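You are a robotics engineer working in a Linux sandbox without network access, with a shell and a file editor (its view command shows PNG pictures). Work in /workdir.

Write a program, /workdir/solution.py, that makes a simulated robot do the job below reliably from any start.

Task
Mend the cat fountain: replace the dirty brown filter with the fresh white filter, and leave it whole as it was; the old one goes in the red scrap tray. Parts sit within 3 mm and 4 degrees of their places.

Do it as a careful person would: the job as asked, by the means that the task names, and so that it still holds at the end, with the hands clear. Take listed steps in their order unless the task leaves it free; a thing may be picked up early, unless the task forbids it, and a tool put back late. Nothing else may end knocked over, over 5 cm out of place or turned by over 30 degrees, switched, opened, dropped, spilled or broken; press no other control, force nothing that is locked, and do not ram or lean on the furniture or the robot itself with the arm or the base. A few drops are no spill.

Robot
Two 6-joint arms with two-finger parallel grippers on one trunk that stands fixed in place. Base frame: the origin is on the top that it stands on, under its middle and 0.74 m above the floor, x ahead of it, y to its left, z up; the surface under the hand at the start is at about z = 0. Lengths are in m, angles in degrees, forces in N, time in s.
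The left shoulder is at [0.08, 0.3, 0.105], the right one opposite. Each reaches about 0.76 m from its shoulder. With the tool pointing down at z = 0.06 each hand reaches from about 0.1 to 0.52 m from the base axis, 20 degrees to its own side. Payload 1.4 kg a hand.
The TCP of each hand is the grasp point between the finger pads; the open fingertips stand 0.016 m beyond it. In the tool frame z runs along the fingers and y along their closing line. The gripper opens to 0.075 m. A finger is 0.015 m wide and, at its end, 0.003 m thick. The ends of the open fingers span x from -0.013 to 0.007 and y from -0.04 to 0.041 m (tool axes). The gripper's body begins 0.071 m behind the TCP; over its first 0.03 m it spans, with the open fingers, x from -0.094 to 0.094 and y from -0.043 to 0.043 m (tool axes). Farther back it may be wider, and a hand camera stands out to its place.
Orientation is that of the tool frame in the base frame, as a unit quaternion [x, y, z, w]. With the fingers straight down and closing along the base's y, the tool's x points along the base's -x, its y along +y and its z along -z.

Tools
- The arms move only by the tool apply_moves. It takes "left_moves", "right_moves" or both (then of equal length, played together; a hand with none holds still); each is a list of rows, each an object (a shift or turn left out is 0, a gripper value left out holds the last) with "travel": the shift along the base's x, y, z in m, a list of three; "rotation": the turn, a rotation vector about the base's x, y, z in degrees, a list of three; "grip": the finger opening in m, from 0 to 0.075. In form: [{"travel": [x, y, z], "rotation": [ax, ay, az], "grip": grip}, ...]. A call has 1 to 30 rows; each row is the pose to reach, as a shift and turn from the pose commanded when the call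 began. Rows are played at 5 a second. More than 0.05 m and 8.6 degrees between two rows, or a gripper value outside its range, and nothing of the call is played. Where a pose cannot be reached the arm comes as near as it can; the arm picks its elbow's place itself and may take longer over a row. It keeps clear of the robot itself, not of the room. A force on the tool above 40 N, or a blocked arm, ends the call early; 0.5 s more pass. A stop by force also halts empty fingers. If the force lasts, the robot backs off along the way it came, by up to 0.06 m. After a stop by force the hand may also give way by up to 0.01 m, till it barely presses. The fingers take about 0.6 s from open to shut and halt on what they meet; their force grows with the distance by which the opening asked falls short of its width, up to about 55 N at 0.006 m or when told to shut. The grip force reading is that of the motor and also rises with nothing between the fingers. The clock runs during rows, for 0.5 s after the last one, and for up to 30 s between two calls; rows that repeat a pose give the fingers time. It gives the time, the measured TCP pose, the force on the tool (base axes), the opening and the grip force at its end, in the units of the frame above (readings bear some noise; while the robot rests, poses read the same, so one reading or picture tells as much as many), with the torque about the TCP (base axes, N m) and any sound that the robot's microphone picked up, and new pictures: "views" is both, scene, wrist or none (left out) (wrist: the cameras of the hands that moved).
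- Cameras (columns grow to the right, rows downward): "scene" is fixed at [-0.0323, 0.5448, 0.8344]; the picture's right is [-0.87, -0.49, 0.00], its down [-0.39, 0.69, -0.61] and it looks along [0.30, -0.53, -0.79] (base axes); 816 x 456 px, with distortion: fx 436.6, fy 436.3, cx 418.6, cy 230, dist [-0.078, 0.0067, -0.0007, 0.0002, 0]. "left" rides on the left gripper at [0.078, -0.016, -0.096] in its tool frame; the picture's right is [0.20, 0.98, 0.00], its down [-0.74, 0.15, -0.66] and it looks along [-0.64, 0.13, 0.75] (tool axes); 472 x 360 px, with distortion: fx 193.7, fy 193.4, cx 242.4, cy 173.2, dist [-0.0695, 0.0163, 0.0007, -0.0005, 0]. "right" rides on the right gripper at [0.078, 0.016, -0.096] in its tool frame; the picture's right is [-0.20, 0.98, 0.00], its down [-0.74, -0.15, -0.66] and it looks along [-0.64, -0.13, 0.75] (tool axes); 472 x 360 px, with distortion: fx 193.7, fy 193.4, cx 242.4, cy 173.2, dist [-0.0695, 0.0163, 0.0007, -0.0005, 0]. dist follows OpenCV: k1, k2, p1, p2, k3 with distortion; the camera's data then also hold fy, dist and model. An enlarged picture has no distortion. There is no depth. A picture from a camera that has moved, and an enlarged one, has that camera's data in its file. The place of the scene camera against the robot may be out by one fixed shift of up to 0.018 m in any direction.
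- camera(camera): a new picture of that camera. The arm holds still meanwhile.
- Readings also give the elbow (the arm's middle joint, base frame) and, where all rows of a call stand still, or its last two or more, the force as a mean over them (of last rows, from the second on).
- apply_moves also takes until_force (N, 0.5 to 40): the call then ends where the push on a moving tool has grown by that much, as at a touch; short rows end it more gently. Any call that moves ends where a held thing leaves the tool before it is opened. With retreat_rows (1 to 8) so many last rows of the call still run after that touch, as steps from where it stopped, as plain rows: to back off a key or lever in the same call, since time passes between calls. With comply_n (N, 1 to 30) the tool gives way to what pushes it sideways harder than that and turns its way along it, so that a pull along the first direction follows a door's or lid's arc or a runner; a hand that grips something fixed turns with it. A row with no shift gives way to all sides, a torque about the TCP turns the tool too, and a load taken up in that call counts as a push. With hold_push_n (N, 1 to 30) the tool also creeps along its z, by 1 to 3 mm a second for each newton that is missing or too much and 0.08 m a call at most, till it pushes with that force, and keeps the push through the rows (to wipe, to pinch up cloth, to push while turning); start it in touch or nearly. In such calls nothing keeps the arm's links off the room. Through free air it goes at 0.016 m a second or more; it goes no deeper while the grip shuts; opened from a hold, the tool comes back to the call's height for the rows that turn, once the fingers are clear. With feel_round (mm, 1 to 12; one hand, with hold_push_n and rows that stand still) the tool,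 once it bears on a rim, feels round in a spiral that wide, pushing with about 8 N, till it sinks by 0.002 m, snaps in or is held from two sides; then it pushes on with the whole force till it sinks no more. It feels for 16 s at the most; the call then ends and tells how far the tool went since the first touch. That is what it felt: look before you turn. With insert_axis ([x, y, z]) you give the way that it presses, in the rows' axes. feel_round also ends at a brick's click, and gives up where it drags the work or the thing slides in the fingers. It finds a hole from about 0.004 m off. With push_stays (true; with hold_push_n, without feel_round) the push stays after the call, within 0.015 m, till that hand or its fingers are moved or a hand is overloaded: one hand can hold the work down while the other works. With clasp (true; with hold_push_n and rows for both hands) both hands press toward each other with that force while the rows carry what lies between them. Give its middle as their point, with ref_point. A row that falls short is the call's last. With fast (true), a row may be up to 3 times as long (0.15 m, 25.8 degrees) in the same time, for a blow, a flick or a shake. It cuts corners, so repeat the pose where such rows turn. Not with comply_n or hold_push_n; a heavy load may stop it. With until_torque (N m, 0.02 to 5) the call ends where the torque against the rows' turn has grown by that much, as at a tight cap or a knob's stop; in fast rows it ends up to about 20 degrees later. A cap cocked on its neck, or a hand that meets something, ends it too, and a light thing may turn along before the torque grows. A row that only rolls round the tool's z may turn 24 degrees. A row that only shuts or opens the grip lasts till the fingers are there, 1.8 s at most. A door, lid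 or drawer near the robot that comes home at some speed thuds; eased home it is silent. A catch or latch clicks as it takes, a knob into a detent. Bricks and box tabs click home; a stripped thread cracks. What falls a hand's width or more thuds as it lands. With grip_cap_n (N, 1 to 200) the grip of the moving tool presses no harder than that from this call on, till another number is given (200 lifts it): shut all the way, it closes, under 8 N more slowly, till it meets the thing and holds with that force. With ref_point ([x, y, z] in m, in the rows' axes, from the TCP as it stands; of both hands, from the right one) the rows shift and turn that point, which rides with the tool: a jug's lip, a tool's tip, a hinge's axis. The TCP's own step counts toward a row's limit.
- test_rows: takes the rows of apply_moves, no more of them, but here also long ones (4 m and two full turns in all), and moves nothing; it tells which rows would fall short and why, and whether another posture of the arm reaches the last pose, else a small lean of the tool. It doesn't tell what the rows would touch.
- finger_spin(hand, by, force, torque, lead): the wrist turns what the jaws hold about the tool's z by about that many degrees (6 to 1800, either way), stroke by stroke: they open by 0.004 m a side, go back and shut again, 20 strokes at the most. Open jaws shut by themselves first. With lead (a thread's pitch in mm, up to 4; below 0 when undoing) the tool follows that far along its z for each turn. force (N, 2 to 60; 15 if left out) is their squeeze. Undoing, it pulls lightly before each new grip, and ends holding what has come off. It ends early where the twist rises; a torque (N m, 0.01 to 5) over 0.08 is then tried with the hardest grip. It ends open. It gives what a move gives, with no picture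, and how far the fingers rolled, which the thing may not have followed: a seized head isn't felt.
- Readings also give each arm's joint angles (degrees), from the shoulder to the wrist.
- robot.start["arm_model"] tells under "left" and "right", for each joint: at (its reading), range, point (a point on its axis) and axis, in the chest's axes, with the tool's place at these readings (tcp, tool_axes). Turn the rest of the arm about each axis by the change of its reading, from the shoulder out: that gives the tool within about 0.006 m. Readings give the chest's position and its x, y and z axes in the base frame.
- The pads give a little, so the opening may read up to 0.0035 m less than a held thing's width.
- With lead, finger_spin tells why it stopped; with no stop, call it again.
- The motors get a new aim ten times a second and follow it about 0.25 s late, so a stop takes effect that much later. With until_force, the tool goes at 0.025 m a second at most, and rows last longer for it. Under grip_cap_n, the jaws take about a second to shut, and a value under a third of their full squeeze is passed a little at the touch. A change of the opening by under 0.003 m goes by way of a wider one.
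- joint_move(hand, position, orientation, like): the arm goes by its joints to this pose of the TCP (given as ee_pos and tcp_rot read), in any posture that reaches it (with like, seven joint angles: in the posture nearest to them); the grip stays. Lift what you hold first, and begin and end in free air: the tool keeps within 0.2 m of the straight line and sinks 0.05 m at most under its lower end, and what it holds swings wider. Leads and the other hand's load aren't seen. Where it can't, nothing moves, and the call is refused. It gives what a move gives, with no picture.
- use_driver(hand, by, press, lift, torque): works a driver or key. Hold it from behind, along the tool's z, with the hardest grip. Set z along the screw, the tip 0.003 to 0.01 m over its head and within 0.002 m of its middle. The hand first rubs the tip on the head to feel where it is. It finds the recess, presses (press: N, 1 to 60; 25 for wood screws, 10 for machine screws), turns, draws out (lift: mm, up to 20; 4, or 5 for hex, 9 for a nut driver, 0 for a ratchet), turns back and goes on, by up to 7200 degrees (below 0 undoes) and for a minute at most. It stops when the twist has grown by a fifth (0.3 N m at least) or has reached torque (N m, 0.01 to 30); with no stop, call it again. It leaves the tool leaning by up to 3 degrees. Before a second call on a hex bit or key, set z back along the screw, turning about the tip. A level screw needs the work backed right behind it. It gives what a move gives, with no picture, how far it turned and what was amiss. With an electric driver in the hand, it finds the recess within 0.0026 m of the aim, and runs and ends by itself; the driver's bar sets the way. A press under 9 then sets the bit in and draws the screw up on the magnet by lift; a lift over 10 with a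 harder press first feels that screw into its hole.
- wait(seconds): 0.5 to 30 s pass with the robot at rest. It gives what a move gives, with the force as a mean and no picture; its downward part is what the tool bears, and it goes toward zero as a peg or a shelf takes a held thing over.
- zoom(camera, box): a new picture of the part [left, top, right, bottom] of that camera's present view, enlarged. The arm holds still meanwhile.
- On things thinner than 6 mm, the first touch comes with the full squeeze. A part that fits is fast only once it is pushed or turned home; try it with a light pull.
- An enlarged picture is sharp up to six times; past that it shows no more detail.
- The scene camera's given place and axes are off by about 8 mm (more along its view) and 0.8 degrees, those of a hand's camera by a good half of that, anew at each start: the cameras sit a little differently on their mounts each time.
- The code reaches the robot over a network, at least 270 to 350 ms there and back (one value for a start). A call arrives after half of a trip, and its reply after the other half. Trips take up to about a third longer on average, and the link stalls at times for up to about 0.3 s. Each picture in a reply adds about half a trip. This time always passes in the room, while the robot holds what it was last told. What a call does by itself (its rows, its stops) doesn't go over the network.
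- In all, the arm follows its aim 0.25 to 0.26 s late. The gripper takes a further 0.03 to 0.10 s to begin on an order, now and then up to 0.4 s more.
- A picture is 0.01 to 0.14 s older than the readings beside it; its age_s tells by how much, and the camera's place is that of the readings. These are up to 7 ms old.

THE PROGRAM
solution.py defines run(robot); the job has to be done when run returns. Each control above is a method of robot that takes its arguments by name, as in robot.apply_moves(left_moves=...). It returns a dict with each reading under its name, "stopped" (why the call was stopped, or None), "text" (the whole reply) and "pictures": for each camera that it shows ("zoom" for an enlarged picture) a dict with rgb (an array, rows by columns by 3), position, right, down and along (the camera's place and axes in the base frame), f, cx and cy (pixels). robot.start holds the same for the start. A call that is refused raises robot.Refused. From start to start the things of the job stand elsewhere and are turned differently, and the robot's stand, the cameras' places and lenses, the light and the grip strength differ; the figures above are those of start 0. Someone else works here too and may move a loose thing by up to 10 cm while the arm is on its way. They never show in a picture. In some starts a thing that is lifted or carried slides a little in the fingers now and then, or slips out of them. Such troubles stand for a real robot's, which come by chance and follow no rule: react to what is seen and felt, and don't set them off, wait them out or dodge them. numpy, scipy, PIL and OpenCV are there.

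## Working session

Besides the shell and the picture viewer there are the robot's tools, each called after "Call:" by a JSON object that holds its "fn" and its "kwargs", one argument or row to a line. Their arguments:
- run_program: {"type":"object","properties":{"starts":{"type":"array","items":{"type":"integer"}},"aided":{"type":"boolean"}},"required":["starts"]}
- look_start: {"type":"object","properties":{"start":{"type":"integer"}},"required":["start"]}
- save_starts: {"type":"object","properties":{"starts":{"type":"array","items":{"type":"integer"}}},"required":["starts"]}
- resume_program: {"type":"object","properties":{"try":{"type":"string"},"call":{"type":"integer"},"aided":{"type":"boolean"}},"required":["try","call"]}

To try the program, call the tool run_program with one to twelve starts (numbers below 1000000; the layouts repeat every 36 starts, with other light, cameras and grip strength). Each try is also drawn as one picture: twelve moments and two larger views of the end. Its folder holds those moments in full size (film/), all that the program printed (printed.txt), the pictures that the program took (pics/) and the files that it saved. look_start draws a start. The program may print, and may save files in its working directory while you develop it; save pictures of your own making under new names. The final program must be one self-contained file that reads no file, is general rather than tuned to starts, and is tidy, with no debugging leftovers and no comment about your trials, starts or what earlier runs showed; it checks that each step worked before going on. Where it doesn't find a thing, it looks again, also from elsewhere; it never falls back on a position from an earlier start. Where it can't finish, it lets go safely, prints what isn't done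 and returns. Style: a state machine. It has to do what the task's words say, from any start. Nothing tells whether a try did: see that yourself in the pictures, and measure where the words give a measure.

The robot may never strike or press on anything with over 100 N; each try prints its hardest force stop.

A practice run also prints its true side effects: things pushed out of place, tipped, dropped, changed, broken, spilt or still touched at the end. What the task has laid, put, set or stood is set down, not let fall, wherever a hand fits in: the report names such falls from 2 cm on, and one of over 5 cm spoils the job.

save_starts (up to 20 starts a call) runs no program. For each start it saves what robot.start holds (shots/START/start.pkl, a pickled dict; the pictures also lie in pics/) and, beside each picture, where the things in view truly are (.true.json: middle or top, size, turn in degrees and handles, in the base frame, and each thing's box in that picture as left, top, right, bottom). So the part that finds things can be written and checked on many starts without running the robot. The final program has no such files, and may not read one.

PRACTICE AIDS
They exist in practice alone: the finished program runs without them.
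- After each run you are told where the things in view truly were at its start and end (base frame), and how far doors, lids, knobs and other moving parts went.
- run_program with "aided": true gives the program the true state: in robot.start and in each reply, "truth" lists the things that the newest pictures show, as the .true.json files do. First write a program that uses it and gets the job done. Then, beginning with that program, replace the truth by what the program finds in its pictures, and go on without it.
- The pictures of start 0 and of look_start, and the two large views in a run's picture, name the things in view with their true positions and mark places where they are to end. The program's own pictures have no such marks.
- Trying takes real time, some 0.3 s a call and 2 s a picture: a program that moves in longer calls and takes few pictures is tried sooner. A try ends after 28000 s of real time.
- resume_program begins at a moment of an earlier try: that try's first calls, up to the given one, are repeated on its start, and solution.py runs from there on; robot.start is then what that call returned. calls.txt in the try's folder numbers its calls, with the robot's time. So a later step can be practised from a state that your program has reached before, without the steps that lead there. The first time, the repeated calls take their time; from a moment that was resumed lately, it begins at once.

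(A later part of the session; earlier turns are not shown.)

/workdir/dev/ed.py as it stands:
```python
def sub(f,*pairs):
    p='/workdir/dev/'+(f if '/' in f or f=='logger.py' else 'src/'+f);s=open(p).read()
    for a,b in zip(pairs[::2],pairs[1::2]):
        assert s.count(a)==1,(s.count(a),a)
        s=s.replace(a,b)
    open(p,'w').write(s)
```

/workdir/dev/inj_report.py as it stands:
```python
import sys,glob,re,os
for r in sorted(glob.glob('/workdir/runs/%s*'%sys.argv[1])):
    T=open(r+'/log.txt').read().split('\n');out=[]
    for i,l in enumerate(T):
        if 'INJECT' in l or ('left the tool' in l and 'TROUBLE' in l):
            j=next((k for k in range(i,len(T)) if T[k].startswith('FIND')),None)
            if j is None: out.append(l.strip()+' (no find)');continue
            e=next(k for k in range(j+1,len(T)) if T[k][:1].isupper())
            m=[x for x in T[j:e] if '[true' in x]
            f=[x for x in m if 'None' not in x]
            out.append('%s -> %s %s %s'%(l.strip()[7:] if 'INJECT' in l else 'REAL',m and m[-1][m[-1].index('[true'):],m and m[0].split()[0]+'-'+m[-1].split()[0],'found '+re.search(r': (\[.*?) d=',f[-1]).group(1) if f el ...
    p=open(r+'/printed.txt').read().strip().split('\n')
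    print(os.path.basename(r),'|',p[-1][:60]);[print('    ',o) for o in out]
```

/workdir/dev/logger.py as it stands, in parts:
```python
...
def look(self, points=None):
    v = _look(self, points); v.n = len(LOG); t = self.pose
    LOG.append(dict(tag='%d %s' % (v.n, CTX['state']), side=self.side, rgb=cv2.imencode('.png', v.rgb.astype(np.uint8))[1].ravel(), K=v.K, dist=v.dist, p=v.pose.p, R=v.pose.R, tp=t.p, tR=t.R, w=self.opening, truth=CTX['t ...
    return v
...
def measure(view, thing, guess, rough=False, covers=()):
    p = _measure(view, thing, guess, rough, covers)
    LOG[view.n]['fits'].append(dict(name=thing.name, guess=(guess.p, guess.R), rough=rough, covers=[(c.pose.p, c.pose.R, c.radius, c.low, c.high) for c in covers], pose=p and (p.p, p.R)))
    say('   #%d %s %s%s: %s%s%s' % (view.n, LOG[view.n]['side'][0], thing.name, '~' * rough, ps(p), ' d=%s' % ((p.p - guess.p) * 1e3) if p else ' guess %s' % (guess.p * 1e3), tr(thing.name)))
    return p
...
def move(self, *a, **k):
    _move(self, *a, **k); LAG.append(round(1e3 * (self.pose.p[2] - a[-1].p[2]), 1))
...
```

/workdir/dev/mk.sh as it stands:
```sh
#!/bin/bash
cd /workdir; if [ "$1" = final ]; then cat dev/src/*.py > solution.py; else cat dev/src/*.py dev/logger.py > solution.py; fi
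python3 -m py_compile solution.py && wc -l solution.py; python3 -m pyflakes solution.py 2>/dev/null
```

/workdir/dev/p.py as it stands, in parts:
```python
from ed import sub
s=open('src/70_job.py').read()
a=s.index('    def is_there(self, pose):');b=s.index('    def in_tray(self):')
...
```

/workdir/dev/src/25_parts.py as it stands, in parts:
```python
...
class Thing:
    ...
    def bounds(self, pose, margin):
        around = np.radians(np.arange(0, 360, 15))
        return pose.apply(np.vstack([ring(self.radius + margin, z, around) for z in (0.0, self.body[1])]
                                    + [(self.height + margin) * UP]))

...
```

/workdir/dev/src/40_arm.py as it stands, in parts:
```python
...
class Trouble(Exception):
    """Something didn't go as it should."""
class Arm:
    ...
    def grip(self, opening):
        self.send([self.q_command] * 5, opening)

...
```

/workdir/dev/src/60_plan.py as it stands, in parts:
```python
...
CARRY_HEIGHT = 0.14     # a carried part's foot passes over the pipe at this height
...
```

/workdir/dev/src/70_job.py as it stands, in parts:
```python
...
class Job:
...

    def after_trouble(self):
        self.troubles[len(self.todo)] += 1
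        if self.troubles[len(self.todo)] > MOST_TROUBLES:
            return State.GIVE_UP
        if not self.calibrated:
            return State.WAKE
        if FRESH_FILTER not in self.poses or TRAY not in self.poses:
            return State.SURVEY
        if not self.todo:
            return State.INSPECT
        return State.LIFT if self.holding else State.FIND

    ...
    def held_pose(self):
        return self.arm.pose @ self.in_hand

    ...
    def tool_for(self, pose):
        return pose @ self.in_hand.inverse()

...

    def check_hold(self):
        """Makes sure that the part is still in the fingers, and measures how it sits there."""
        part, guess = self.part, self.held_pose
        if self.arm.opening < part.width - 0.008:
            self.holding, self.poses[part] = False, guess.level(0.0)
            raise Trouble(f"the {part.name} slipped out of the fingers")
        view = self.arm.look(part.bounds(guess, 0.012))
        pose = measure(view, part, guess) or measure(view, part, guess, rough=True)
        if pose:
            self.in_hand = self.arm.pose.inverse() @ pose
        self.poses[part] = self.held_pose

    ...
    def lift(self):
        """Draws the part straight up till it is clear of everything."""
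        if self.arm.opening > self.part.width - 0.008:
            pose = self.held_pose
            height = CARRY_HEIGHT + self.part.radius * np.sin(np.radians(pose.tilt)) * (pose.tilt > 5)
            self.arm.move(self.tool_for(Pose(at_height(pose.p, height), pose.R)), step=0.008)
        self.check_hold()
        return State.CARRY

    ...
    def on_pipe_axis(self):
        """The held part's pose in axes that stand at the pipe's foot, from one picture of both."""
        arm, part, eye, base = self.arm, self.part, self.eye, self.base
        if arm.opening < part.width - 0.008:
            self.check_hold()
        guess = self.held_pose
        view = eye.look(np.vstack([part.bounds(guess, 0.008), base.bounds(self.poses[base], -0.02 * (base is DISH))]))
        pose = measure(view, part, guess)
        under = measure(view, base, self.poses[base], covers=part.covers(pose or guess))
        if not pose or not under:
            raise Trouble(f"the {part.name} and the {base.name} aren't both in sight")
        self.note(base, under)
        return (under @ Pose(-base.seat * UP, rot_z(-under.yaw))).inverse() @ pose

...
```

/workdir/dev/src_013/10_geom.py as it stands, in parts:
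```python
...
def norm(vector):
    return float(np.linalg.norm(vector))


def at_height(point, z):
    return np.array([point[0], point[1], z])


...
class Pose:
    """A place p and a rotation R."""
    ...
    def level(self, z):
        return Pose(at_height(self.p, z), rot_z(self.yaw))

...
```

```bash
cd /workdir/runs; for r in 013_start65 014_start25 014_start28 014_start42; do echo == $r; grep -n -B4 -A1 "left the tool" $r/log.txt | cut -c1-200 | grep -v "^--" | head -40; done; python3 ../dev/inj_report.py 015; cat ../dev/lib.py
```

```text
== 013_start65
170-   #91 r fresh filter: [ 431.7 -253.2   -0.7] tilt 0.6 yaw -2.0 d=[-0.1  0.3  0.2]  [true [439, -253] z 0 tilt 0 yaw -3.0]
171-   #92 r fresh filter: [ 431.9 -253.3   -0.5] tilt 0.7 yaw -2.0 d=[ 0.2 -0.1  0.1]  [true [439, -253] z 0 tilt 0 yaw -3.0]
172-   grip 0.0000 -> 0.0302
173-LIFT ('fresh filter', 'onto the pipe')  call 275 t=440
174:   !! apply_moves stopped in row 16 (right hand): the held thing left the tool; the commanded pose is now the measured one | stopped in row 16 (right hand): the held thing left the tool; the comma
175:  TROUBLE Trouble('the right arm was stopped (stopped in row 16 (right hand): the held thing left the tool; the commanded pose is now the measured one)')
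176-LIFT ('fresh filter', 'onto the pipe')  call 276 t=444
== 014_start25
66-LIFT ('daisy', 'aside')  call 96 t=139
67-   !! apply_moves None | heard: pop | pop
68-   #33 r daisy: [234.  -35.6 137.7] tilt 0.2 yaw 14.6 d=[ 0.1 -0.  -0.4]  [true [230, -39] z 138 tilt 0 yaw -121.0]
69-CARRY ('daisy', 'aside')  call 98 t=141
70:   !! apply_moves stopped in row 30 (right hand): the held thing left the tool; the commanded pose is now the measured one | heard: thud / stopped in row 30 (right hand): the held thing left the to
71:  TROUBLE Trouble('the right arm was stopped (stopped in row 30 (right hand): the held thing left the tool; the commanded pose is now the measured one)')
72-LIFT ('daisy', 'aside')  call 99 t=149
== 014_start28
== 014_start42
204-   #88 r dish: [ 263.7 -550.9    2.6] tilt 2.6 yaw -114.5 d=[ 0.1 -0.  -0.3]  [true [267, -550] z 0 tilt 0 yaw -175.0]
205-   #89 r dish: [ 263.  -551.2    2.9] tilt 2.7 yaw -114.6 d=[-0.7 -0.4  0.3]  [true [267, -550] z 0 tilt 0 yaw -175.0]
206-   grip 0.0000 -> 0.0388
207-LIFT ('dish', 'onto the pipe')  call 321 t=496
208:   !! apply_moves stopped in row 10 (right hand): the held thing left the tool; the commanded pose is now the measured one | stopped in row 10 (right hand): the held thing left the tool; the comma
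209:  TROUBLE Trouble('the right arm was stopped (stopped in row 10 (right hand): the held thing left the tool; the commanded pose is now the measured one)')
210-LIFT ('dish', 'onto the pipe')  call 322 t=499
227-   grip 0.0000 -> 0.0390
228-LIFT ('dish', 'onto the pipe')  call 358 t=548
229-   #96 r dish: [ 261.3 -546.6  135.7] tilt 2.5 yaw -115.8 d=[-0.6 -0.1  0.2]  [true [263, -548] z 133 tilt 0 yaw -176.0]
230-CARRY ('dish', 'onto the pipe')  call 360 t=553
231:   !! apply_moves stopped in row 13 (right hand): the held thing left the tool; the commanded pose is now the measured one | stopped in row 13 (right hand): the held thing left the tool; the comma
232:  TROUBLE Trouble('the right arm was stopped (stopped in row 13 (right hand): the held thing left the tool; the commanded pose is now the measured one)')
233-LIFT ('dish', 'onto the pipe')  call 361 t=557
326-LIFT ('daisy', 'onto the pipe')  call 476 t=723
327-   #126 r daisy: None guess [ 108.4 -547.9  140. ]  [true [110, -552] z 0 tilt 1 yaw 152.0]
328-   #126 r daisy~: None guess [ 108.4 -547.9  140. ]  [true [110, -552] z 0 tilt 1 yaw 152.0]
329-CARRY ('daisy', 'onto the pipe')  call 478 t=728
330:   !! apply_moves stopped in row 1 (right hand): the held thing left the tool; the commanded pose is now the measured one | stopped in row 1 (right hand): the held thing left the tool; the command
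331:  TROUBLE Trouble('the right arm was stopped (stopped in row 1 (right hand): the held thing left the tool; the commanded pose is now the measured one)')
332-LIFT ('daisy', 'onto the pipe')  call 479 t=730
015_start0 | Not done: dish aside; dirty filter into the tray; fresh filt
     INJECT dish d=0.059 (no find)
015_start10 | The fountain is whole, with the fresh filter in it; the dirt
     fresh filter d=0.131 -> [true [274, -169] z 0 tilt 0 yaw -22.0] #68-#71 found [ 270.9 -178.    -0.4] tilt 0.2 yaw 34.5
015_start12 | Not done: dirty filter into the tray; fresh filter onto the 
     daisy d=0.040 -> [true [199, 92] z 114 tilt 0 yaw -120.0] #30-#34 found [186.2  98.7 114.4] tilt 0.1 yaw 152.0
     dish d=0.020 -> [true [200, 91] z 80 tilt 0 yaw -119.0] #57-#61 found [186.9  97.3  82.6] tilt 0.3 yaw 143.8
     dirty filter d=0.035 -> [true [193, 108] z 33 tilt 77 yaw -148.0] #84-#99 NOT FOUND
015_start13 | Not done: dirty filter into the tray; fresh filter onto the 
     dish d=0.091 -> [true [325, 76] z 43 tilt 26 yaw -53.0] #44-#55 found [332.6  71.3  85.2] tilt 24.6 yaw 84.4
     dirty filter d=0.098 -> [true [280, 123] z -15 tilt 90 yaw 37.0] #75-#95 NOT FOUND
015_start14 | Not done: fresh filter onto the pipe; dish onto the pipe; da
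     fresh filter d=0.095 -> [true [251, -108] z -15 tilt 70 yaw -163.0] #70-#102 NOT FOUND
015_start15 | The fountain is whole, with the fresh filter in it; the dirt
     fresh filter d=0.107 -> [true [265, -209] z 0 tilt 0 yaw -122.0] #74-#77 found [ 264.9 -209.2    0. ] tilt 0.2 yaw -0.2
     dish d=0.084 -> [true [271, -188] z -25 tilt 34 yaw -134.0] #109-#120 found [ 275.7 -183.4   44.6] tilt 33.2 yaw -9.5
015_start16 | The fountain is whole, with the fresh filter in it; the dirt
     daisy d=0.027 -> [true [331, -52] z 114 tilt 0 yaw -56.0] #33-#44 found [335.6 -42.8 113.7] tilt 0.2 yaw -145.0
     dish d=0.063 -> [true [332, -51] z 80 tilt 0 yaw -61.0] #64-#68 found [335.9 -45.4  81.8] tilt 0.3 yaw -79.9
     dirty filter d=0.028 -> [true [331, -51] z 56 tilt 0 yaw -59.0] #90-#90 found [331.9 -38.9  51.8] tilt 0.6 yaw 62.5
     fresh filter d=0.132 -> [true [354, -243] z 0 tilt 0 yaw 167.0] #111-#113 found [ 364.2 -233.    -0.2] tilt 0.1 yaw -9.1
     dish d=0.125 -> [true [311, -203] z -19 tilt 33 yaw -27.0] #133-#136 found [ 321.  -186.    45.7] tilt 33.3 yaw 11.3
     daisy d=0.013 -> [true [311, -89] z 81 tilt 12 yaw -67.0] #157-#159 found [317.6 -76.1  90.7] tilt 12.1 yaw -155.5
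015_start18 | Not done: dish aside; dirty filter into the tray; fresh filt
     TROUBLE Trouble('the left arm was stopped (stopped in row 1 (left hand): the held thing left the tool; the commanded pose is now the measured one)') (no find)
015_start19 | Not done: fresh filter onto the pipe; dish onto the pipe; da
     INJECT fresh filter d=0.058 (no find)
015_start2 | Not done: dirty filter into the tray; fresh filter onto the 
     dirty filter d=0.103 -> [true [179, 97] z -15 tilt 72 yaw -107.0] #59-#71 NOT FOUND
015_start20 | Not done: fresh filter onto the pipe; dish onto the pipe; da
     INJECT fresh filter d=0.036 (no find)
015_start9 | Not done: dirty filter into the tray; fresh filter onto the 
     dirty filter d=0.108 -> [true [255, 56] z -22 tilt 59 yaw -23.0] #58-#70 NOT FOUND
import glob,pickle,os,time,json,sys
for _f in sorted(glob.glob('/workdir/dev/src/*.py')): exec(compile(open(_f).read(),_f,'exec'))
np.set_printoptions(suppress=True,linewidth=170,precision=1)
def mkview(l):
    K=l['K'];R=l['R'];rgb=l['rgb']
    if rgb.ndim==1: rgb=cv2.imdecode(rgb,1)
    v=View(dict(rgb=rgb,position=l['p'],right=R[:,0],down=R[:,1],along=R[:,2],f=K[0,0],fy=K[1,1],cx=K[0,2],cy=K[1,2],dist=l['dist']))
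    if l.get('tp') is not None: v.tool=Pose(l['tp'],l['tR']);v.opening=l['w']
    return v
def load(run): return pickle.load(open(f'/workdir/runs/{run}/log.pkl','rb'))
def byTag(L,t): return mkview([l for l in L if l['tag']==t][-1])
def draw(v,pts,k=2,cols=None,text=None):
    im=cv2.resize(v.rgb[:,:,::-1].astype(np.uint8),None,fx=k,fy=k,interpolation=cv2.INTER_CUBIC)
    for i,u in enumerate(v.project(pts) if len(pts) else []):
        if abs(u).max()<5000: cv2.circle(im,tuple(np.round((u+0.5)*k-0.5).astype(int).tolist()),1,(0,0,255) if cols is None or not cols[i] else (0,255,0),-1)
    if text: cv2.putText(im,text,(4,14*k),0,0.45*k,(255,0,255),k)
    return im
def drawfit(v,thing,pose,covers=(),k=2,text=None):
    if pose is None: return draw(v,[],k,text=(text or '')+' NONE')
    m,n,px,g=match_edges(v,thing,pose,0.001,covers)
    return draw(v,pose.apply(m),k,g,text)
def sheet(ims,n,size=None,name='a.jpg'):
    size=size or ims[0].shape[1::-1]
    ims=[cv2.resize(i,size,interpolation=cv2.INTER_AREA) for i in ims]
    while len(ims)%n: ims.append(0*ims[0])
    cv2.imwrite('/workdir/dev/'+name,np.vstack([np.hstack(ims[i:i+n]) for i in range(0,len(ims),n)]),[1,90])
```

```bash
cd /workdir/dev; cp -r src src_015; python3 - <<'P'
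from ed import sub
sub('70_job.py',
'''    def after_trouble(self):
        self.troubles''','''    def after_trouble(self):
        if self.holding and self.fingers_empty():
            self.holding, self.poses[self.part] = False, self.held_pose.level(0.0)
        self.troubles''',
'''    def check_hold(self):
        """Makes sure that the part is still in the fingers, and measures how it sits there."""
        part, guess = self.part, self.held_pose
        if self.arm.opening < part.width - 0.008:
            self.holding, self.poses[part] = False, guess.level(0.0)
            raise Trouble(f"the {part.name} slipped out of the fingers")
        view = self.arm.look(part.bounds(guess, 0.012))
        pose = measure(view, part, guess) or measure(view, part, guess, rough=True)
        if pose:
''','''    def fingers_empty(self):
        return self.arm.opening < self.part.width - 0.008

    def check_hold(self):
        """Makes sure that the part is still in the fingers, and measures how it sits there."""
        part, guess = self.part, self.held_pose
        view = self.arm.look(part.bounds(guess, 0.012))
        pose = measure(view, part, guess) or measure(view, part, guess, rough=True)
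        if not pose or norm(pose.p - guess.p) > 0.008:
            self.arm.grip(0.0)
        if self.fingers_empty():
            raise Trouble(f"the {part.name} slipped out of the fingers")
        if pose:
''',
'''        if self.arm.opening > self.part.width - 0.008:
            pose = self.held_pose
            height = CARRY_HEIGHT + self.part.radius * np.sin(np.radians(pose.tilt)) * (pose.tilt > 5)
            self.arm.move(self.tool_for(Pose(at_height(pose.p, height), pose.R)), step=0.008)
''','''        pose = self.held_pose
        height = CARRY_HEIGHT + self.part.radius * np.sin(np.radians(pose.tilt)) * (pose.tilt > 5)
        self.arm.move(self.tool_for(Pose(at_height(pose.p, height), pose.R)), step=0.008)
''',
'''        if arm.opening < part.width - 0.008:
            self.check_hold()
        guess = self.held_pose
''','''        guess = self.held_pose
''',
'''        arm, part, eye, base = self.arm, self.part, self.eye, self.base
        guess = self.held_pose''','''        part, eye, base, guess = self.part, self.eye, self.base, self.held_pose''',
'''        if not pose or not under:
            raise''','''        if not pose or not under:
            self.check_hold()
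            raise''')
P
./mk.sh
```

```text
1536 solution.py
```

Call:
{"fn": "run_program", "kwargs": {
  "starts": [100,101,102,103,104,105,106,107,108,109,110,111]
}}

```text
start 100: the program ran to its end; ended at 664 s after 408 calls; force stops 0; side effects: none; picture: runs/016_start100/film.png
truly, at the start (base frame, m): fountain basin middle [0.245, 0.063, 0.063], turned -82.0 degrees; fresh white filter middle [0.228, -0.143, 0.013], turned -12.0 degrees; blue fountain dish middle [0.245, 0.063, 0.095], turned -82.0 degrees; daisy spout middle [0.245, 0.063, 0.13], turned -82.0 degrees; scrap tray top [0.283, 0.281, 0.004], turned -87.0 degrees; red scrap tray middle [0.283, 0.281, 0.013], turned -87.0 degrees; leaflet middle [0.539, 0.157, 0.133], turned -97.0 degrees; can of pet food middle [0.65, 0.63, 0.055], turned -82.0 degrees
truly, at the end (base frame, m): fountain basin middle [0.244, 0.063, 0.063], turned -82.0 degrees; blue fountain dish middle [0.243, 0.064, 0.095], turned -102.0 degrees; daisy spout middle [0.244, 0.063, 0.13], turned -82.0 degrees; dirty brown filter middle [0.283, 0.281, 0.017], turned -34.0 degrees; scrap tray top [0.283, 0.281, 0.004], turned -87.0 degrees; red scrap tray middle [0.283, 0.281, 0.013], turned -87.0 degrees; leaflet middle [0.539, 0.157, 0.133], turned -97.0 degrees
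CARRY: the left arm was stopped (stopped in row 11 (left hand): the held thing left the tool; the commanded pose is now the measured one)
The fountain is whole, with the fresh filter in it; the dirty one lies in the tray.

start 101: the program ran to its end; ended at 631 s after 418 calls; force stops 0; side effects: none; picture: runs/016_start101/film.png
truly, at the start (base frame, m): fountain basin middle [0.314, 0.013, 0.063], turned -92.0 degrees; fresh white filter middle [0.439, -0.253, 0.013], turned -3.0 degrees; blue fountain dish middle [0.314, 0.013, 0.095], turned -92.0 degrees; daisy spout middle [0.314, 0.013, 0.13], turned -92.0 degrees; scrap tray top [0.274, 0.334, 0.004], turned -68.0 degrees; red scrap tray middle [0.274, 0.334, 0.013], turned -68.0 degrees; leaflet middle [0.582, 0.161, 0.133], turned -105.0 degrees; can of pet food middle [0.65, 0.63, 0.055], turned -82.0 degrees
truly, at the end (base frame, m): fountain basin middle [0.314, 0.013, 0.063], turned -92.0 degrees; blue fountain dish middle [0.315, 0.012, 0.095], turned -93.0 degrees; daisy spout middle [0.314, 0.013, 0.13], turned -92.0 degrees; dirty brown filter middle [0.276, 0.337, 0.017], turned -32.0 degrees; scrap tray top [0.275, 0.335, 0.004], turned -69.0 degrees; red scrap tray middle [0.275, 0.335, 0.013], turned -69.0 degrees; leaflet middle [0.582, 0.161, 0.133], turned -105.0 degrees
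GRASP: the dish has moved
The fountain is whole, with the fresh filter in it; the dirty one lies in the tray.

start 102: the program ran to its end; ended at 595 s after 374 calls; force stops 0; side effects: none; picture: runs/016_start102/film.png
truly, at the start (base frame, m): fountain basin middle [0.271, 0.039, 0.063], turned -77.0 degrees; fresh white filter middle [0.307, -0.196, 0.013], turned 78.0 degrees; blue fountain dish middle [0.271, 0.039, 0.095], turned -77.0 degrees; daisy spout middle [0.271, 0.039, 0.13], turned -77.0 degrees; scrap tray top [0.26, 0.343, 0.004], turned -126.0 degrees; red scrap tray middle [0.26, 0.343, 0.013], turned -126.0 degrees; leaflet middle [0.567, 0.108, 0.133], turned -104.0 degrees
truly, at the end (base frame, m): fountain basin middle [0.271, 0.039, 0.063], turned -77.0 degrees; blue fountain dish middle [0.27, 0.04, 0.095], turned -77.0 degrees; daisy spout middle [0.271, 0.039, 0.13], turned -77.0 degrees; dirty brown filter middle [0.261, 0.344, 0.017], turned -15.0 degrees; scrap tray top [0.26, 0.343, 0.004], turned -126.0 degrees; red scrap tray middle [0.26, 0.343, 0.013], turned -126.0 degrees; leaflet middle [0.567, 0.108, 0.133], turned -104.0 degrees
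The fountain is whole, with the fresh filter in it; the dirty one lies in the tray.

start 103: the program ran to its end; ended at 598 s after 389 calls; force stops 0; side effects: none; picture: runs/016_start103/film.png
truly, at the start (base frame, m): fountain basin middle [0.374, 0.211, 0.063], turned -120.0 degrees; fresh white filter middle [0.208, 0.078, 0.013], turned -139.0 degrees; blue fountain dish middle [0.374, 0.211, 0.095], turned -120.0 degrees; daisy spout middle [0.374, 0.211, 0.13], turned -120.0 degrees; scrap tray top [0.518, 0.462, 0.004], turned -158.0 degrees; red scrap tray middle [0.518, 0.462, 0.013], turned -158.0 degrees; leaflet middle [0.677, 0.094, 0.133], turned -148.0 degrees
truly, at the end (base frame, m): fountain basin middle [0.374, 0.211, 0.063], turned -120.0 degrees; blue fountain dish middle [0.373, 0.211, 0.095], turned -120.0 degrees; daisy spout middle [0.374, 0.211, 0.13], turned -120.0 degrees; dirty brown filter middle [0.528, 0.468, 0.017], turned -82.0 degrees; scrap tray top [0.519, 0.462, 0.004], turned -158.0 degrees; red scrap tray middle [0.519, 0.462, 0.013], turned -158.0 degrees
The fountain is whole, with the fresh filter in it; the dirty one lies in the tray.

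start 104: the program ran to its end; ended at 655 s after 395 calls; force stops 0; side effects: none; picture: runs/016_start104/film.png
truly, at the start (base frame, m): fountain basin middle [0.356, 0.193, 0.063], turned -84.0 degrees; fresh white filter middle [0.132, 0.12, 0.013], turned -115.0 degrees; blue fountain dish middle [0.356, 0.193, 0.095], turned -84.0 degrees; daisy spout middle [0.356, 0.193, 0.13], turned -84.0 degrees; scrap tray top [0.237, 0.442, 0.004], turned -100.0 degrees; red scrap tray middle [0.237, 0.442, 0.013], turned -100.0 degrees; leaflet middle [0.613, 0.109, 0.133], turned -90.0 degrees
truly, at the end (base frame, m): fountain basin middle [0.356, 0.193, 0.063], turned -84.0 degrees; blue fountain dish middle [0.356, 0.193, 0.095], turned -84.0 degrees; daisy spout middle [0.356, 0.193, 0.13], turned -83.0 degrees; dirty brown filter middle [0.238, 0.444, 0.017], turned -28.0 degrees; scrap tray top [0.237, 0.442, 0.004], turned -100.0 degrees; red scrap tray middle [0.237, 0.442, 0.013], turned -100.0 degrees; leaflet middle [0.613, 0.109, 0.133], turned -90.0 degrees
LIFT: the left arm was stopped (stopped in row 9 (left hand): the held thing left the tool; the commanded pose is now the measured one)
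The fountain is whole, with the fresh filter in it; the dirty one lies in the tray.

start 105: the program ran to its end; ended at 590 s after 367 calls; force stops 0; side effects: none; picture: runs/016_start105/film.png
truly, at the start (base frame, m): fountain basin middle [0.214, -0.001, 0.063], turned -58.0 degrees; fresh white filter middle [0.226, -0.246, 0.013], turned -114.0 degrees; blue fountain dish middle [0.214, -0.001, 0.095], turned -58.0 degrees; daisy spout middle [0.214, -0.001, 0.13], turned -58.0 degrees; scrap tray top [0.256, 0.264, 0.004], turned -74.0 degrees; red scrap tray middle [0.256, 0.264, 0.013], turned -74.0 degrees; leaflet middle [0.564, -0.104, 0.133], turned -72.0 degrees
truly, at the end (base frame, m): fountain basin middle [0.214, -0.001, 0.063], turned -58.0 degrees; blue fountain dish middle [0.215, -0.002, 0.095], turned -59.0 degrees; daisy spout middle [0.214, -0.001, 0.13], turned -58.0 degrees; dirty brown filter middle [0.256, 0.264, 0.017], turned -8.0 degrees; scrap tray top [0.256, 0.264, 0.004], turned -74.0 degrees; red scrap tray middle [0.256, 0.264, 0.013], turned -74.0 degrees; leaflet middle [0.564, -0.104, 0.133], turned -72.0 degrees
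The fountain is whole, with the fresh filter in it; the dirty one lies in the tray.

start 106: the program ran to its end; ended at 612 s after 384 calls; force stops 0; side effects: none; picture: runs/016_start106/film.png
truly, at the start (base frame, m): fountain basin middle [0.33, -0.032, 0.063], turned -145.0 degrees; fresh white filter middle [0.324, -0.276, 0.013], turned 140.0 degrees; blue fountain dish middle [0.33, -0.032, 0.095], turned -145.0 degrees; daisy spout middle [0.33, -0.032, 0.13], turned -145.0 degrees; scrap tray top [0.297, 0.246, 0.004], turned -103.0 degrees; red scrap tray middle [0.297, 0.246, 0.013], turned -103.0 degrees; leaflet middle [0.582, 0.052, 0.133], turned -90.0 degrees; can of pet food middle [0.65, 0.58, 0.055], turned -82.0 degrees
truly, at the end (base frame, m): fountain basin middle [0.33, -0.032, 0.063], turned -145.0 degrees; blue fountain dish middle [0.331, -0.032, 0.095], turned -145.0 degrees; daisy spout middle [0.33, -0.032, 0.13], turned -145.0 degrees; dirty brown filter middle [0.298, 0.249, 0.017], turned -105.0 degrees; scrap tray top [0.297, 0.247, 0.004], turned -103.0 degrees; red scrap tray middle [0.297, 0.247, 0.013], turned -103.0 degrees; leaflet middle [0.582, 0.052, 0.133], turned -90.0 degrees
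GRASP: the dish has moved
The fountain is whole, with the fresh filter in it; the dirty one lies in the tray.

start 107: the program ran to its end; ended at 716 s after 441 calls; force stops 0; side effects: none; picture: runs/016_start107/film.png
truly, at the start (base frame, m): fountain basin middle [0.238, 0.007, 0.063], turned -97.0 degrees; fresh white filter middle [0.241, -0.275, 0.013], turned 66.0 degrees; blue fountain dish middle [0.238, 0.007, 0.095], turned -97.0 degrees; daisy spout middle [0.238, 0.007, 0.13], turned -97.0 degrees; scrap tray top [0.243, 0.252, 0.004], turned -97.0 degrees; red scrap tray middle [0.243, 0.252, 0.013], turned -97.0 degrees; leaflet middle [0.527, 0.064, 0.133], turned -98.0 degrees; can of pet food middle [0.65, 0.58, 0.055], turned -82.0 degrees
truly, at the end (base frame, m): fountain basin middle [0.238, 0.007, 0.063], turned -97.0 degrees; blue fountain dish middle [0.238, 0.005, 0.095], turned -97.0 degrees; daisy spout middle [0.238, 0.007, 0.13], turned -97.0 degrees; dirty brown filter middle [0.242, 0.253, 0.017], turned -37.0 degrees; scrap tray top [0.243, 0.252, 0.004], turned -97.0 degrees; red scrap tray middle [0.243, 0.252, 0.013], turned -97.0 degrees; leaflet middle [0.527, 0.064, 0.133], turned -98.0 degrees
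SET_DOWN: the left arm was stopped (it fell short)
The fountain is whole, with the fresh filter in it; the dirty one lies in the tray.

start 108: the program ran to its end; ended at 766 s after 489 calls; force stops 0; side effects: none; picture: runs/016_start108/film.png
truly, at the start (base frame, m): fountain basin middle [0.285, -0.052, 0.063], turned -140.0 degrees; fresh white filter middle [0.374, -0.279, 0.013], turned -178.0 degrees; blue fountain dish middle [0.285, -0.052, 0.095], turned -140.0 degrees; daisy spout middle [0.285, -0.052, 0.13], turned -140.0 degrees; scrap tray top [0.267, 0.284, 0.004], turned -68.0 degrees; red scrap tray middle [0.267, 0.284, 0.013], turned -68.0 degrees; leaflet middle [0.622, 0.014, 0.133], turned -88.0 degrees; can of pet food middle [0.65, 0.58, 0.055], turned -82.0 degrees
truly, at the end (base frame, m): fountain basin middle [0.285, -0.052, 0.063], turned -140.0 degrees; blue fountain dish middle [0.285, -0.052, 0.095], turned -140.0 degrees; daisy spout middle [0.285, -0.052, 0.13], turned -141.0 degrees; dirty brown filter middle [0.267, 0.286, 0.017], turned -90.0 degrees; scrap tray top [0.268, 0.285, 0.004], turned -68.0 degrees; red scrap tray middle [0.268, 0.285, 0.013], turned -68.0 degrees
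CARRY: the right arm was stopped (stopped in row 11 (right hand): the held thing left the tool; the commanded pose is now the measured one)
GRASP: the hand met something over the dish
LIFT: the right arm was stopped (stopped in row 14 (right hand): the held thing left the tool; the commanded pose is now the measured one)
LIFT: the right arm was stopped (stopped in row 15 (right hand): the held thing left the tool; the commanded pose is now the measured one)
The fountain is whole, with the fresh filter in it; the dirty one lies in the tray.

start 109: the program ran to its end; ended at 591 s after 368 calls; force stops 0; side effects: none; picture: runs/016_start109/film.png
truly, at the start (base frame, m): fountain basin middle [0.306, -0.006, 0.063], turned -64.0 degrees; fresh white filter middle [0.26, -0.307, 0.013], turned 177.0 degrees; blue fountain dish middle [0.306, -0.006, 0.095], turned -64.0 degrees; daisy spout middle [0.306, -0.006, 0.13], turned -64.0 degrees; scrap tray top [0.326, 0.287, 0.004], turned -93.0 degrees; red scrap tray middle [0.326, 0.287, 0.013], turned -93.0 degrees; leaflet middle [0.634, 0.024, 0.133], turned -90.0 degrees; can of pet food middle [0.65, 0.58, 0.055], turned -82.0 degrees
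truly, at the end (base frame, m): fountain basin middle [0.306, -0.006, 0.063], turned -64.0 degrees; blue fountain dish middle [0.305, -0.005, 0.095], turned -65.0 degrees; daisy spout middle [0.306, -0.006, 0.13], turned -64.0 degrees; dirty brown filter middle [0.327, 0.289, 0.017], turned -16.0 degrees; scrap tray top [0.326, 0.287, 0.004], turned -93.0 degrees; red scrap tray middle [0.326, 0.287, 0.013], turned -93.0 degrees
The fountain is whole, with the fresh filter in it; the dirty one lies in the tray.

start 110: the program ran to its end; ended at 644 s after 382 calls; force stops 0; side effects: none; picture: runs/016_start110/film.png
truly, at the start (base frame, m): fountain basin middle [0.235, 0.0, 0.063], turned -84.0 degrees; fresh white filter middle [0.397, -0.202, 0.013], turned -127.0 degrees; blue fountain dish middle [0.235, 0.0, 0.095], turned -84.0 degrees; daisy spout middle [0.235, 0.0, 0.13], turned -84.0 degrees; scrap tray top [0.262, 0.26, 0.004], turned -56.0 degrees; red scrap tray middle [0.262, 0.26, 0.013], turned -56.0 degrees; leaflet middle [0.609, 0.079, 0.133], turned -90.0 degrees; can of pet food middle [0.65, 0.58, 0.055], turned -82.0 degrees
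truly, at the end (base frame, m): fountain basin middle [0.235, 0.0, 0.063], turned -84.0 degrees; blue fountain dish middle [0.235, 0.0, 0.095], turned -84.0 degrees; daisy spout middle [0.235, 0.0, 0.13], turned -84.0 degrees; dirty brown filter middle [0.265, 0.261, 0.017], turned -35.0 degrees; scrap tray top [0.263, 0.261, 0.004], turned -56.0 degrees; red scrap tray middle [0.263, 0.261, 0.013], turned -56.0 degrees; leaflet middle [0.609, 0.079, 0.133], turned -90.0 degrees
The fountain is whole, with the fresh filter in it; the dirty one lies in the tray.

start 111: the program ran to its end; ended at 627 s after 387 calls; force stops 0; side effects: none; picture: runs/016_start111/film.png
truly, at the start (base frame, m): fountain basin middle [0.298, 0.027, 0.063], turned -97.0 degrees; fresh white filter middle [0.294, -0.253, 0.013], turned -120.0 degrees; blue fountain dish middle [0.298, 0.027, 0.095], turned -97.0 degrees; daisy spout middle [0.298, 0.027, 0.13], turned -97.0 degrees; scrap tray top [0.365, 0.263, 0.004], turned -95.0 degrees; red scrap tray middle [0.365, 0.263, 0.013], turned -95.0 degrees; leaflet middle [0.604, -0.009, 0.133], turned -95.0 degrees; can of pet food middle [0.65, 0.58, 0.055], turned -82.0 degrees
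truly, at the end (base frame, m): fountain basin middle [0.298, 0.027, 0.063], turned -97.0 degrees; blue fountain dish middle [0.297, 0.028, 0.095], turned -96.0 degrees; daisy spout middle [0.298, 0.027, 0.13], turned -97.0 degrees; dirty brown filter middle [0.364, 0.265, 0.017], turned -54.0 degrees; scrap tray top [0.366, 0.263, 0.004], turned -95.0 degrees; red scrap tray middle [0.366, 0.263, 0.013], turned -95.0 degrees
GRASP: the fresh filter has moved
The fountain is whole, with the fresh filter in it; the dirty one lies in the tray.
```

```bash
cd /workdir/runs; for r in 016_start101 016_start106 016_start111 016_start107; do echo == $r; grep -B7 -A7 "TROUBLE" $r/log.txt | cut -c1-230; done
```

```text
== 016_start101
   plan left ('lean 15', '[312.5  11.1  80. ] tilt 0.0 yaw 6.7', 'r 0.29 0.38')
APPROACH ('dish', 'onto the pipe')  call 281 t=432
   #83 l dish: [169.7 574.    3.1] tilt 2.0 yaw 123.1 d=[-0.8  0.7 -0.3]
   plan left ('lean 15', '[312.5  11.1  80. ] tilt 0.0 yaw 6.7', 'r 0.30 0.38')
GRASP ('dish', 'onto the pipe')  call 284 t=438
   lower r=0.29: False off [0.5 1.5 1.3] lags [0.7, -0.3, 0.3, 1.0, 1.3]
   #84 l dish: [148.3 628.7   5.4] tilt 2.0 yaw 122.9 d=[-21.4  54.7   2.3]
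  TROUBLE Trouble('the dish has moved')
FIND ('dish', 'onto the pipe')  call 293 t=450
   grip 0.0586 -> 0.0580
   #85 l dish: [146.  630.4   4.6] tilt 1.9 yaw 123.0 d=[-2.3  1.7 -0.8]
PLAN ('dish', 'onto the pipe')  call 296 t=456
   plan left ('lean 15', '[312.5  11.1  80. ] tilt 0.0 yaw 6.7', 'r 0.34 0.38')
APPROACH ('dish', 'onto the pipe')  call 297 t=456
   #86 l dish: [146.7 629.9   4.7] tilt 1.9 yaw 122.9 d=[ 0.6 -0.6  0.1]
== 016_start106
   plan right ('lean 15', '[331.5 -34.   80. ] tilt 0.0 yaw -5.6', 'r 0.31 0.38')
APPROACH ('dish', 'onto the pipe')  call 244 t=395
   #79 r dish: [ 288.1 -504.     0.6] tilt 1.9 yaw -92.0 d=[-1.1 -1.9 -0.1]
   plan right ('lean 15', '[331.5 -34.   80. ] tilt 0.0 yaw -5.6', 'r 0.31 0.38')
GRASP ('dish', 'onto the pipe')  call 248 t=406
   lower r=0.30: False off [-0.4 -2.8  2.8] lags [0.6, 2.4, 3.5, 1.9, 2.8]
   #80 r dish: [ 373.1 -521.4   -0. ] tilt 1.7 yaw -91.3 d=[ 85.  -17.4  -0.7]
  TROUBLE Trouble('the dish has moved')
FIND ('dish', 'onto the pipe')  call 257 t=420
   grip 0.0586 -> 0.0583
   #81 r dish: [ 373.8 -523.3    0.6] tilt 1.6 yaw -91.3 d=[ 0.7 -1.9  0.7]
PLAN ('dish', 'onto the pipe')  call 260 t=426
   plan right ('lean 15', '[331.5 -34.   80. ] tilt 0.0 yaw -5.6', 'r 0.39 0.38')
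APPROACH ('dish', 'onto the pipe')  call 261 t=426
   #82 r dish: [ 373.1 -523.7    1.3] tilt 1.8 yaw -91.6 d=[-0.7 -0.4  0.7]
== 016_start111
APPROACH ('fresh filter', 'onto the pipe')  call 198 t=325
   #61 r fresh filter: [ 300.3 -252.1   -2.9] tilt 0.8 yaw 2.0 d=[-1.3  5.5  0.5]
   plan right ('lean 15', '[302.7  29.7  56. ] tilt 0.0 yaw 25.7', 'r 0.25 0.41')
GRASP ('fresh filter', 'onto the pipe')  call 201 t=329
   lower r=0.24: False off [ 0.5 -0.4 -2.8] lags [-1.9, -2.5, -2.1, -2.7, -2.8]
   #62 r fresh filter: None guess [ 300.3 -252.1   -2.9]
   #62 r fresh filter~: None guess [ 300.3 -252.1   -2.9]
  TROUBLE Trouble('the fresh filter has moved')
FIND ('fresh filter', 'onto the pipe')  call 211 t=344
   grip 0.0505 -> 0.0503
   #63 r fresh filter: None guess [ 300.3 -252.1   -2.9]
   #63 r fresh filter~: None guess [ 300.3 -252.1   -2.9]
   #65 r fresh filter~: [ 373.4 -246.3   -3.3] tilt 0.9 yaw 3.0 d=[ 1.4  1.7 -3.3]
PLAN ('fresh filter', 'onto the pipe')  call 216 t=351
   plan right ('lean 15', '[302.7  29.7  56. ] tilt 0.0 yaw 25.7', 'r 0.32 0.41')
== 016_start107
   !! apply_moves None | left hand out of reach, approached as far as the arm can: row 3 (row 3: the arm would meet the robot's body; short by 0.006 m and 0.0 degrees) | None
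   lower r=0.16: True off [ 2.2 -0.8 46.4] lags [5.9, 11.5]
   #62 l dirty filter: [218.2 260.3  14.2] tilt 0.3 yaw 80.1 d=[-0.6 -0.  -0.1]
   #63 l tray~: [191.  261.4   7.7] tilt 0.5 yaw 174.5 d=[-27.2   1.1  -2.6]
   !! apply_moves None | left hand out of reach, approached as far as the arm can: row 2 (row 2: the arm would meet the robot's body; short by 0.012 m and 2.0 degrees) | None
   !! apply_moves None | left hand out of reach, approached as far as the arm can: row 1 (row 1: the arm would meet the robot's body; short by 0.01 m and 1.0 degrees) | None
   !! apply_moves None | left hand out of reach, approached as far as the arm can: row 1 (row 1: the arm would meet the robot's body; short by 0.009 m and 1.0 degrees) | None
  TROUBLE Trouble('the left arm was stopped (it fell short)')
LIFT ('dirty filter', 'into the tray')  call 207 t=332
   #64 l dirty filter: [186.2 261.7 132.6] tilt 1.4 yaw 80.4 d=[-0.9  0.   0. ]
CARRY ('dirty filter', 'into the tray')  call 209 t=336
   #65 l dirty filter: [188.  263.2 140. ] tilt 0.8 yaw 81.7 d=[-0.2 -0.  -0. ]
AIM ('dirty filter', 'into the tray')  call 211 t=338
   #66 l tray: None guess [191.  261.4   0. ]
   #66 l tray~: [224.8 263.1  -2.5] tilt 0.8 yaw -95.3 d=[33.8  1.7 -2.5]
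```

```bash
cd /workdir/runs; awk '/TROUBLE/{c++} c>=1&&c<3' 016_start108/log.txt | cut -c1-200 | head -60;  echo; grep -B6 -A22 TROUBLE 016_start100/log.txt | cut -c1-200
```

```text
  TROUBLE Trouble('the right arm was stopped (stopped in row 11 (right hand): the held thing left the tool; the commanded pose is now the measured one)')
FIND ('dish', 'aside')  call 117 t=192
   grip 0.0586 -> 0.0588
   #41 r dish: [ 259.2 -246.9    5.6] tilt 4.4 yaw -34.9 d=[-34.  -49.8   5.6]
PLAN ('dish', 'aside')  call 120 t=196
   plan right ('lean 15', '[ 288. -500.    0.] tilt 0.0 yaw -91.1', 'r 0.21 0.30')
APPROACH ('dish', 'aside')  call 127 t=207
   #45 r dish: [ 258.2 -246.8    5.4] tilt 4.4 yaw -35.0 d=[-1.   0.1 -0.2]
   plan right ('lean 15', '[ 288. -500.    0.] tilt 0.0 yaw -91.3', 'r 0.21 0.30')
GRASP ('dish', 'aside')  call 130 t=214
   lower r=0.20: False off [ 1.7 -0.3  1.5] lags [0.3, 0.1, 0.7, 1.9, 1.5]
   #46 r dish: [ 257.9 -247.1    5.1] tilt 4.6 yaw -34.9 d=[-0.3 -0.2 -0.3]
   lower r=0.20: False off [ 0.3  0.9 -0.2] lags [-2.6, 0.1, -0.2]
   #47 r dish: [ 258.  -248.     5.3] tilt 4.7 yaw -35.1 d=[ 0.1 -0.9  0.2]
   !! apply_moves None | right hand out of reach, approached as far as the arm can: row 1 (row 1: the arm would meet the robot's body; short by 0.003 m and 0.0 degrees) | None
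   !! apply_moves None | right hand out of reach, approached as far as the arm can: row 2 (row 2: the arm would meet the robot's body; short by 0.003 m and 0.0 degrees) | None
   #48 r dish: [ 258.  -248.     5.3] tilt 4.7 yaw -35.1 d=[ 0.  0. -0.]
   !! apply_moves None | right hand out of reach, approached as far as the arm can: row 1 (row 1: the arm would meet the robot's body; short by 0.004 m and 1.0 degrees) | None
   #49 r dish: [ 257.9 -248.     5.3] tilt 4.6 yaw -35.2 d=[-0.1 -0.1 -0. ]
   grip 0.0000 -> 0.0387
LIFT ('dish', 'aside')  call 153 t=245
   #50 r dish: [ 260.3 -247.5  135. ] tilt 4.3 yaw -34.9 d=[-0.1 -0.6 -0.2]
CARRY ('dish', 'aside')  call 155 t=249
   #51 r dish: [ 287.  -477.8  141.6] tilt 1.3 yaw -91.8 d=[ 0.5 -0.5  0.3]
SET_DOWN ('dish', 'aside')  call 157 t=254
   #52 r dish: [ 282.  -498.7   56. ] tilt 0.8 yaw -92.7 d=[ 1.  -1.   0.5]
   lower r=0.30: False off [ 0.1 -0.2  0.6] lags [0.8, 0.3, 0.6]
   lower r=0.30: True off [-0.8  0.2 40. ] lags [-0.3, 1.3, 6.6, 10.8]
   #53 r dish: [ 287.2 -500.8    1. ] tilt 0.5 yaw -91.3 d=[-0.1 -0.   0.6]
RELEASE ('dish', 'aside')  call 169 t=272
   grip 0.0586 -> 0.0586
CHECK ('dish', 'aside')  call 172 t=279
   #54 r dish: [ 286.7 -501.6    1.1] tilt 0.6 yaw -91.3 d=[-0.2 -1.1  0.7]
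PLAN ('dirty filter', 'into the tray')  call 173 t=279
   plan left ('lean 15', '[273.6 286.7   4. ] tilt 0.0 yaw 52.1', 'r 0.42 0.21')
APPROACH ('dirty filter', 'into the tray')  call 175 t=284
   #55 l dirty filter: [294.7 -54.   56.7] tilt 0.2 yaw -20.8 d=[ 1.3 -2.3  0.7]
   plan left ('lean 19', '[273.6 286.7   4. ] tilt 0.0 yaw 32.1', 'r 0.42 0.21')
GRASP ('dirty filter', 'into the tray')  call 178 t=290
   lower r=0.42: False off [-0.6 -1.4 -1.7] lags [-2.6, -1.8, -3.9, -3.4, -1.7]
   #56 l dirty filter: [296.4 -52.2  57.1] tilt 0.2 yaw -20.8 d=[1.7 1.8 0.3]
   lower r=0.42: False off [-0.7 -1.8  1.7] lags [1.0, 1.7]
   #57 l dirty filter: [295.6 -52.7  56.3] tilt 0.2 yaw -20.8 d=[-0.8 -0.5 -0.8]
   #58 l dirty filter: [295.5 -52.7  56.3] tilt 0.2 yaw -20.8 d=[-0.1  0.  -0. ]
   #59 l dirty filter: [295.4 -53.   56.2] tilt 0.2 yaw -20.8 d=[-0.1 -0.3 -0. ]
   grip 0.0000 -> 0.0304
LIFT ('dirty filter', 'into the tray')  call 205 t=325
   #60 l dirty filter: [294.6 -51.6 141. ] tilt 0.2 yaw -20.0 d=[ 0.1 -0.5 -0. ]
CARRY ('dirty filter', 'into the tray')  call 207 t=329
   #61 l dirty filter: [238.8 288.7 141.7] tilt 1.1 yaw 31.2 d=[-0.7 -0.4  0. ]
AIM ('dirty filter', 'into the tray')  call 210 t=335
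   #62 l tray: None guess [273.6 286.7   0. ]
   #62 l tray~: None guess [273.6 286.7   0. ]
   #63 r tray: [276.9 286.    5.2] tilt 0.4 yaw 111.8 d=[ 3.2 -0.7  5.2]
   #64 l dirty filter: [275.5 285.5 137.1] tilt 0.9 yaw 33.1 d=[-0.  -0.1  0.1]
SET_DOWN ('dirty filter', 'into the tray')  call 216 t=346
   #65 l dirty filter: [279.2 285.2  56.8] tilt 0.4 yaw 32.9 d=[ 0.5 -0.4  0.1]
   lower r=0.21: False off [ 2.5 -0.1  0.2] lags [0.3, 0.8, 0.2]
   lower r=0.21: True off [ 4.2  0.4 37.4] lags [0.3, 0.7, 3.9, 8.4]
   #66 l dirty filter: [281.  287.8   2.1] tilt 0.6 yaw 33.0 d=[-0.6  0.7  0.3]

   #40 l dish: [248.7  60.9  79.9] tilt 0.1 yaw -2.7 d=[-0.1  0.4 -0.3]
   grip 0.0000 -> 0.0393
LIFT ('dish', 'aside')  call 114 t=193
   #41 l dish: [246.1  64.4 137.3] tilt 0.4 yaw -2.7 d=[-0.5 -0.   0.1]
CARRY ('dish', 'aside')  call 116 t=196
   !! apply_moves stopped in row 11 (left hand): the held thing left the tool; the commanded pose is now the measured one | stopped in row 11 (left hand): the held thing left the tool; the commanded p
  TROUBLE Trouble('the left arm was stopped (stopped in row 11 (left hand): the held thing left the tool; the commanded pose is now the measured one)')
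FIND ('dish', 'aside')  call 117 t=199
   grip 0.0586 -> 0.0582
   #42 l dish: None guess [253.2 191.7   0. ]
   #42 l dish~: None guess [253.2 191.7   0. ]
   #44 l dish~: None guess [240. 120.  90.]
   #45 l dish~: None guess [244. 120.  80.]
   #46 l dish~: None guess [356. -68.   0.]
   #47 r dish: None guess [253.2 191.7   0. ]
   #47 r dish~: None guess [253.2 191.7   0. ]
   #49 r dish~: [247.7 124.9  94.1] tilt 25.5 yaw 30.3 d=[-8.3  8.9 14.1]
PLAN ('dish', 'aside')  call 129 t=216
   plan left ('lean 15', '[244. 540.   0.] tilt 0.0 yaw 125.9', 'r 0.26 0.30')
APPROACH ('dish', 'aside')  call 136 t=231
   #53 l dish: [249.4 123.9  91.1] tilt 25.7 yaw 29.9 d=[ 1.7 -1.  -3. ]
   plan left ('lean 15', '[244. 540.   0.] tilt 0.0 yaw 125.4', 'r 0.26 0.30')
GRASP ('dish', 'aside')  call 140 t=240
   lower r=0.24: False off [-0.5 -1.6 -1.3] lags [0.5, 0.7, 1.1, -1.3]
   #54 l dish: [248.6 125.1  89.3] tilt 25.3 yaw 30.1 d=[-0.8  1.2 -1.8]
   lower r=0.25: False off [2.3 0.5 3.1] lags [4.1, 3.0, 3.1]
   #55 l dish: [248.1 124.3  89. ] tilt 25.3 yaw 30.0 d=[-0.4 -0.8 -0.3]
   #56 l dish: [248.  123.9  89.4] tilt 25.3 yaw 30.0 d=[-0.2 -0.4  0.4]
   grip 0.0000 -> 0.0391
```

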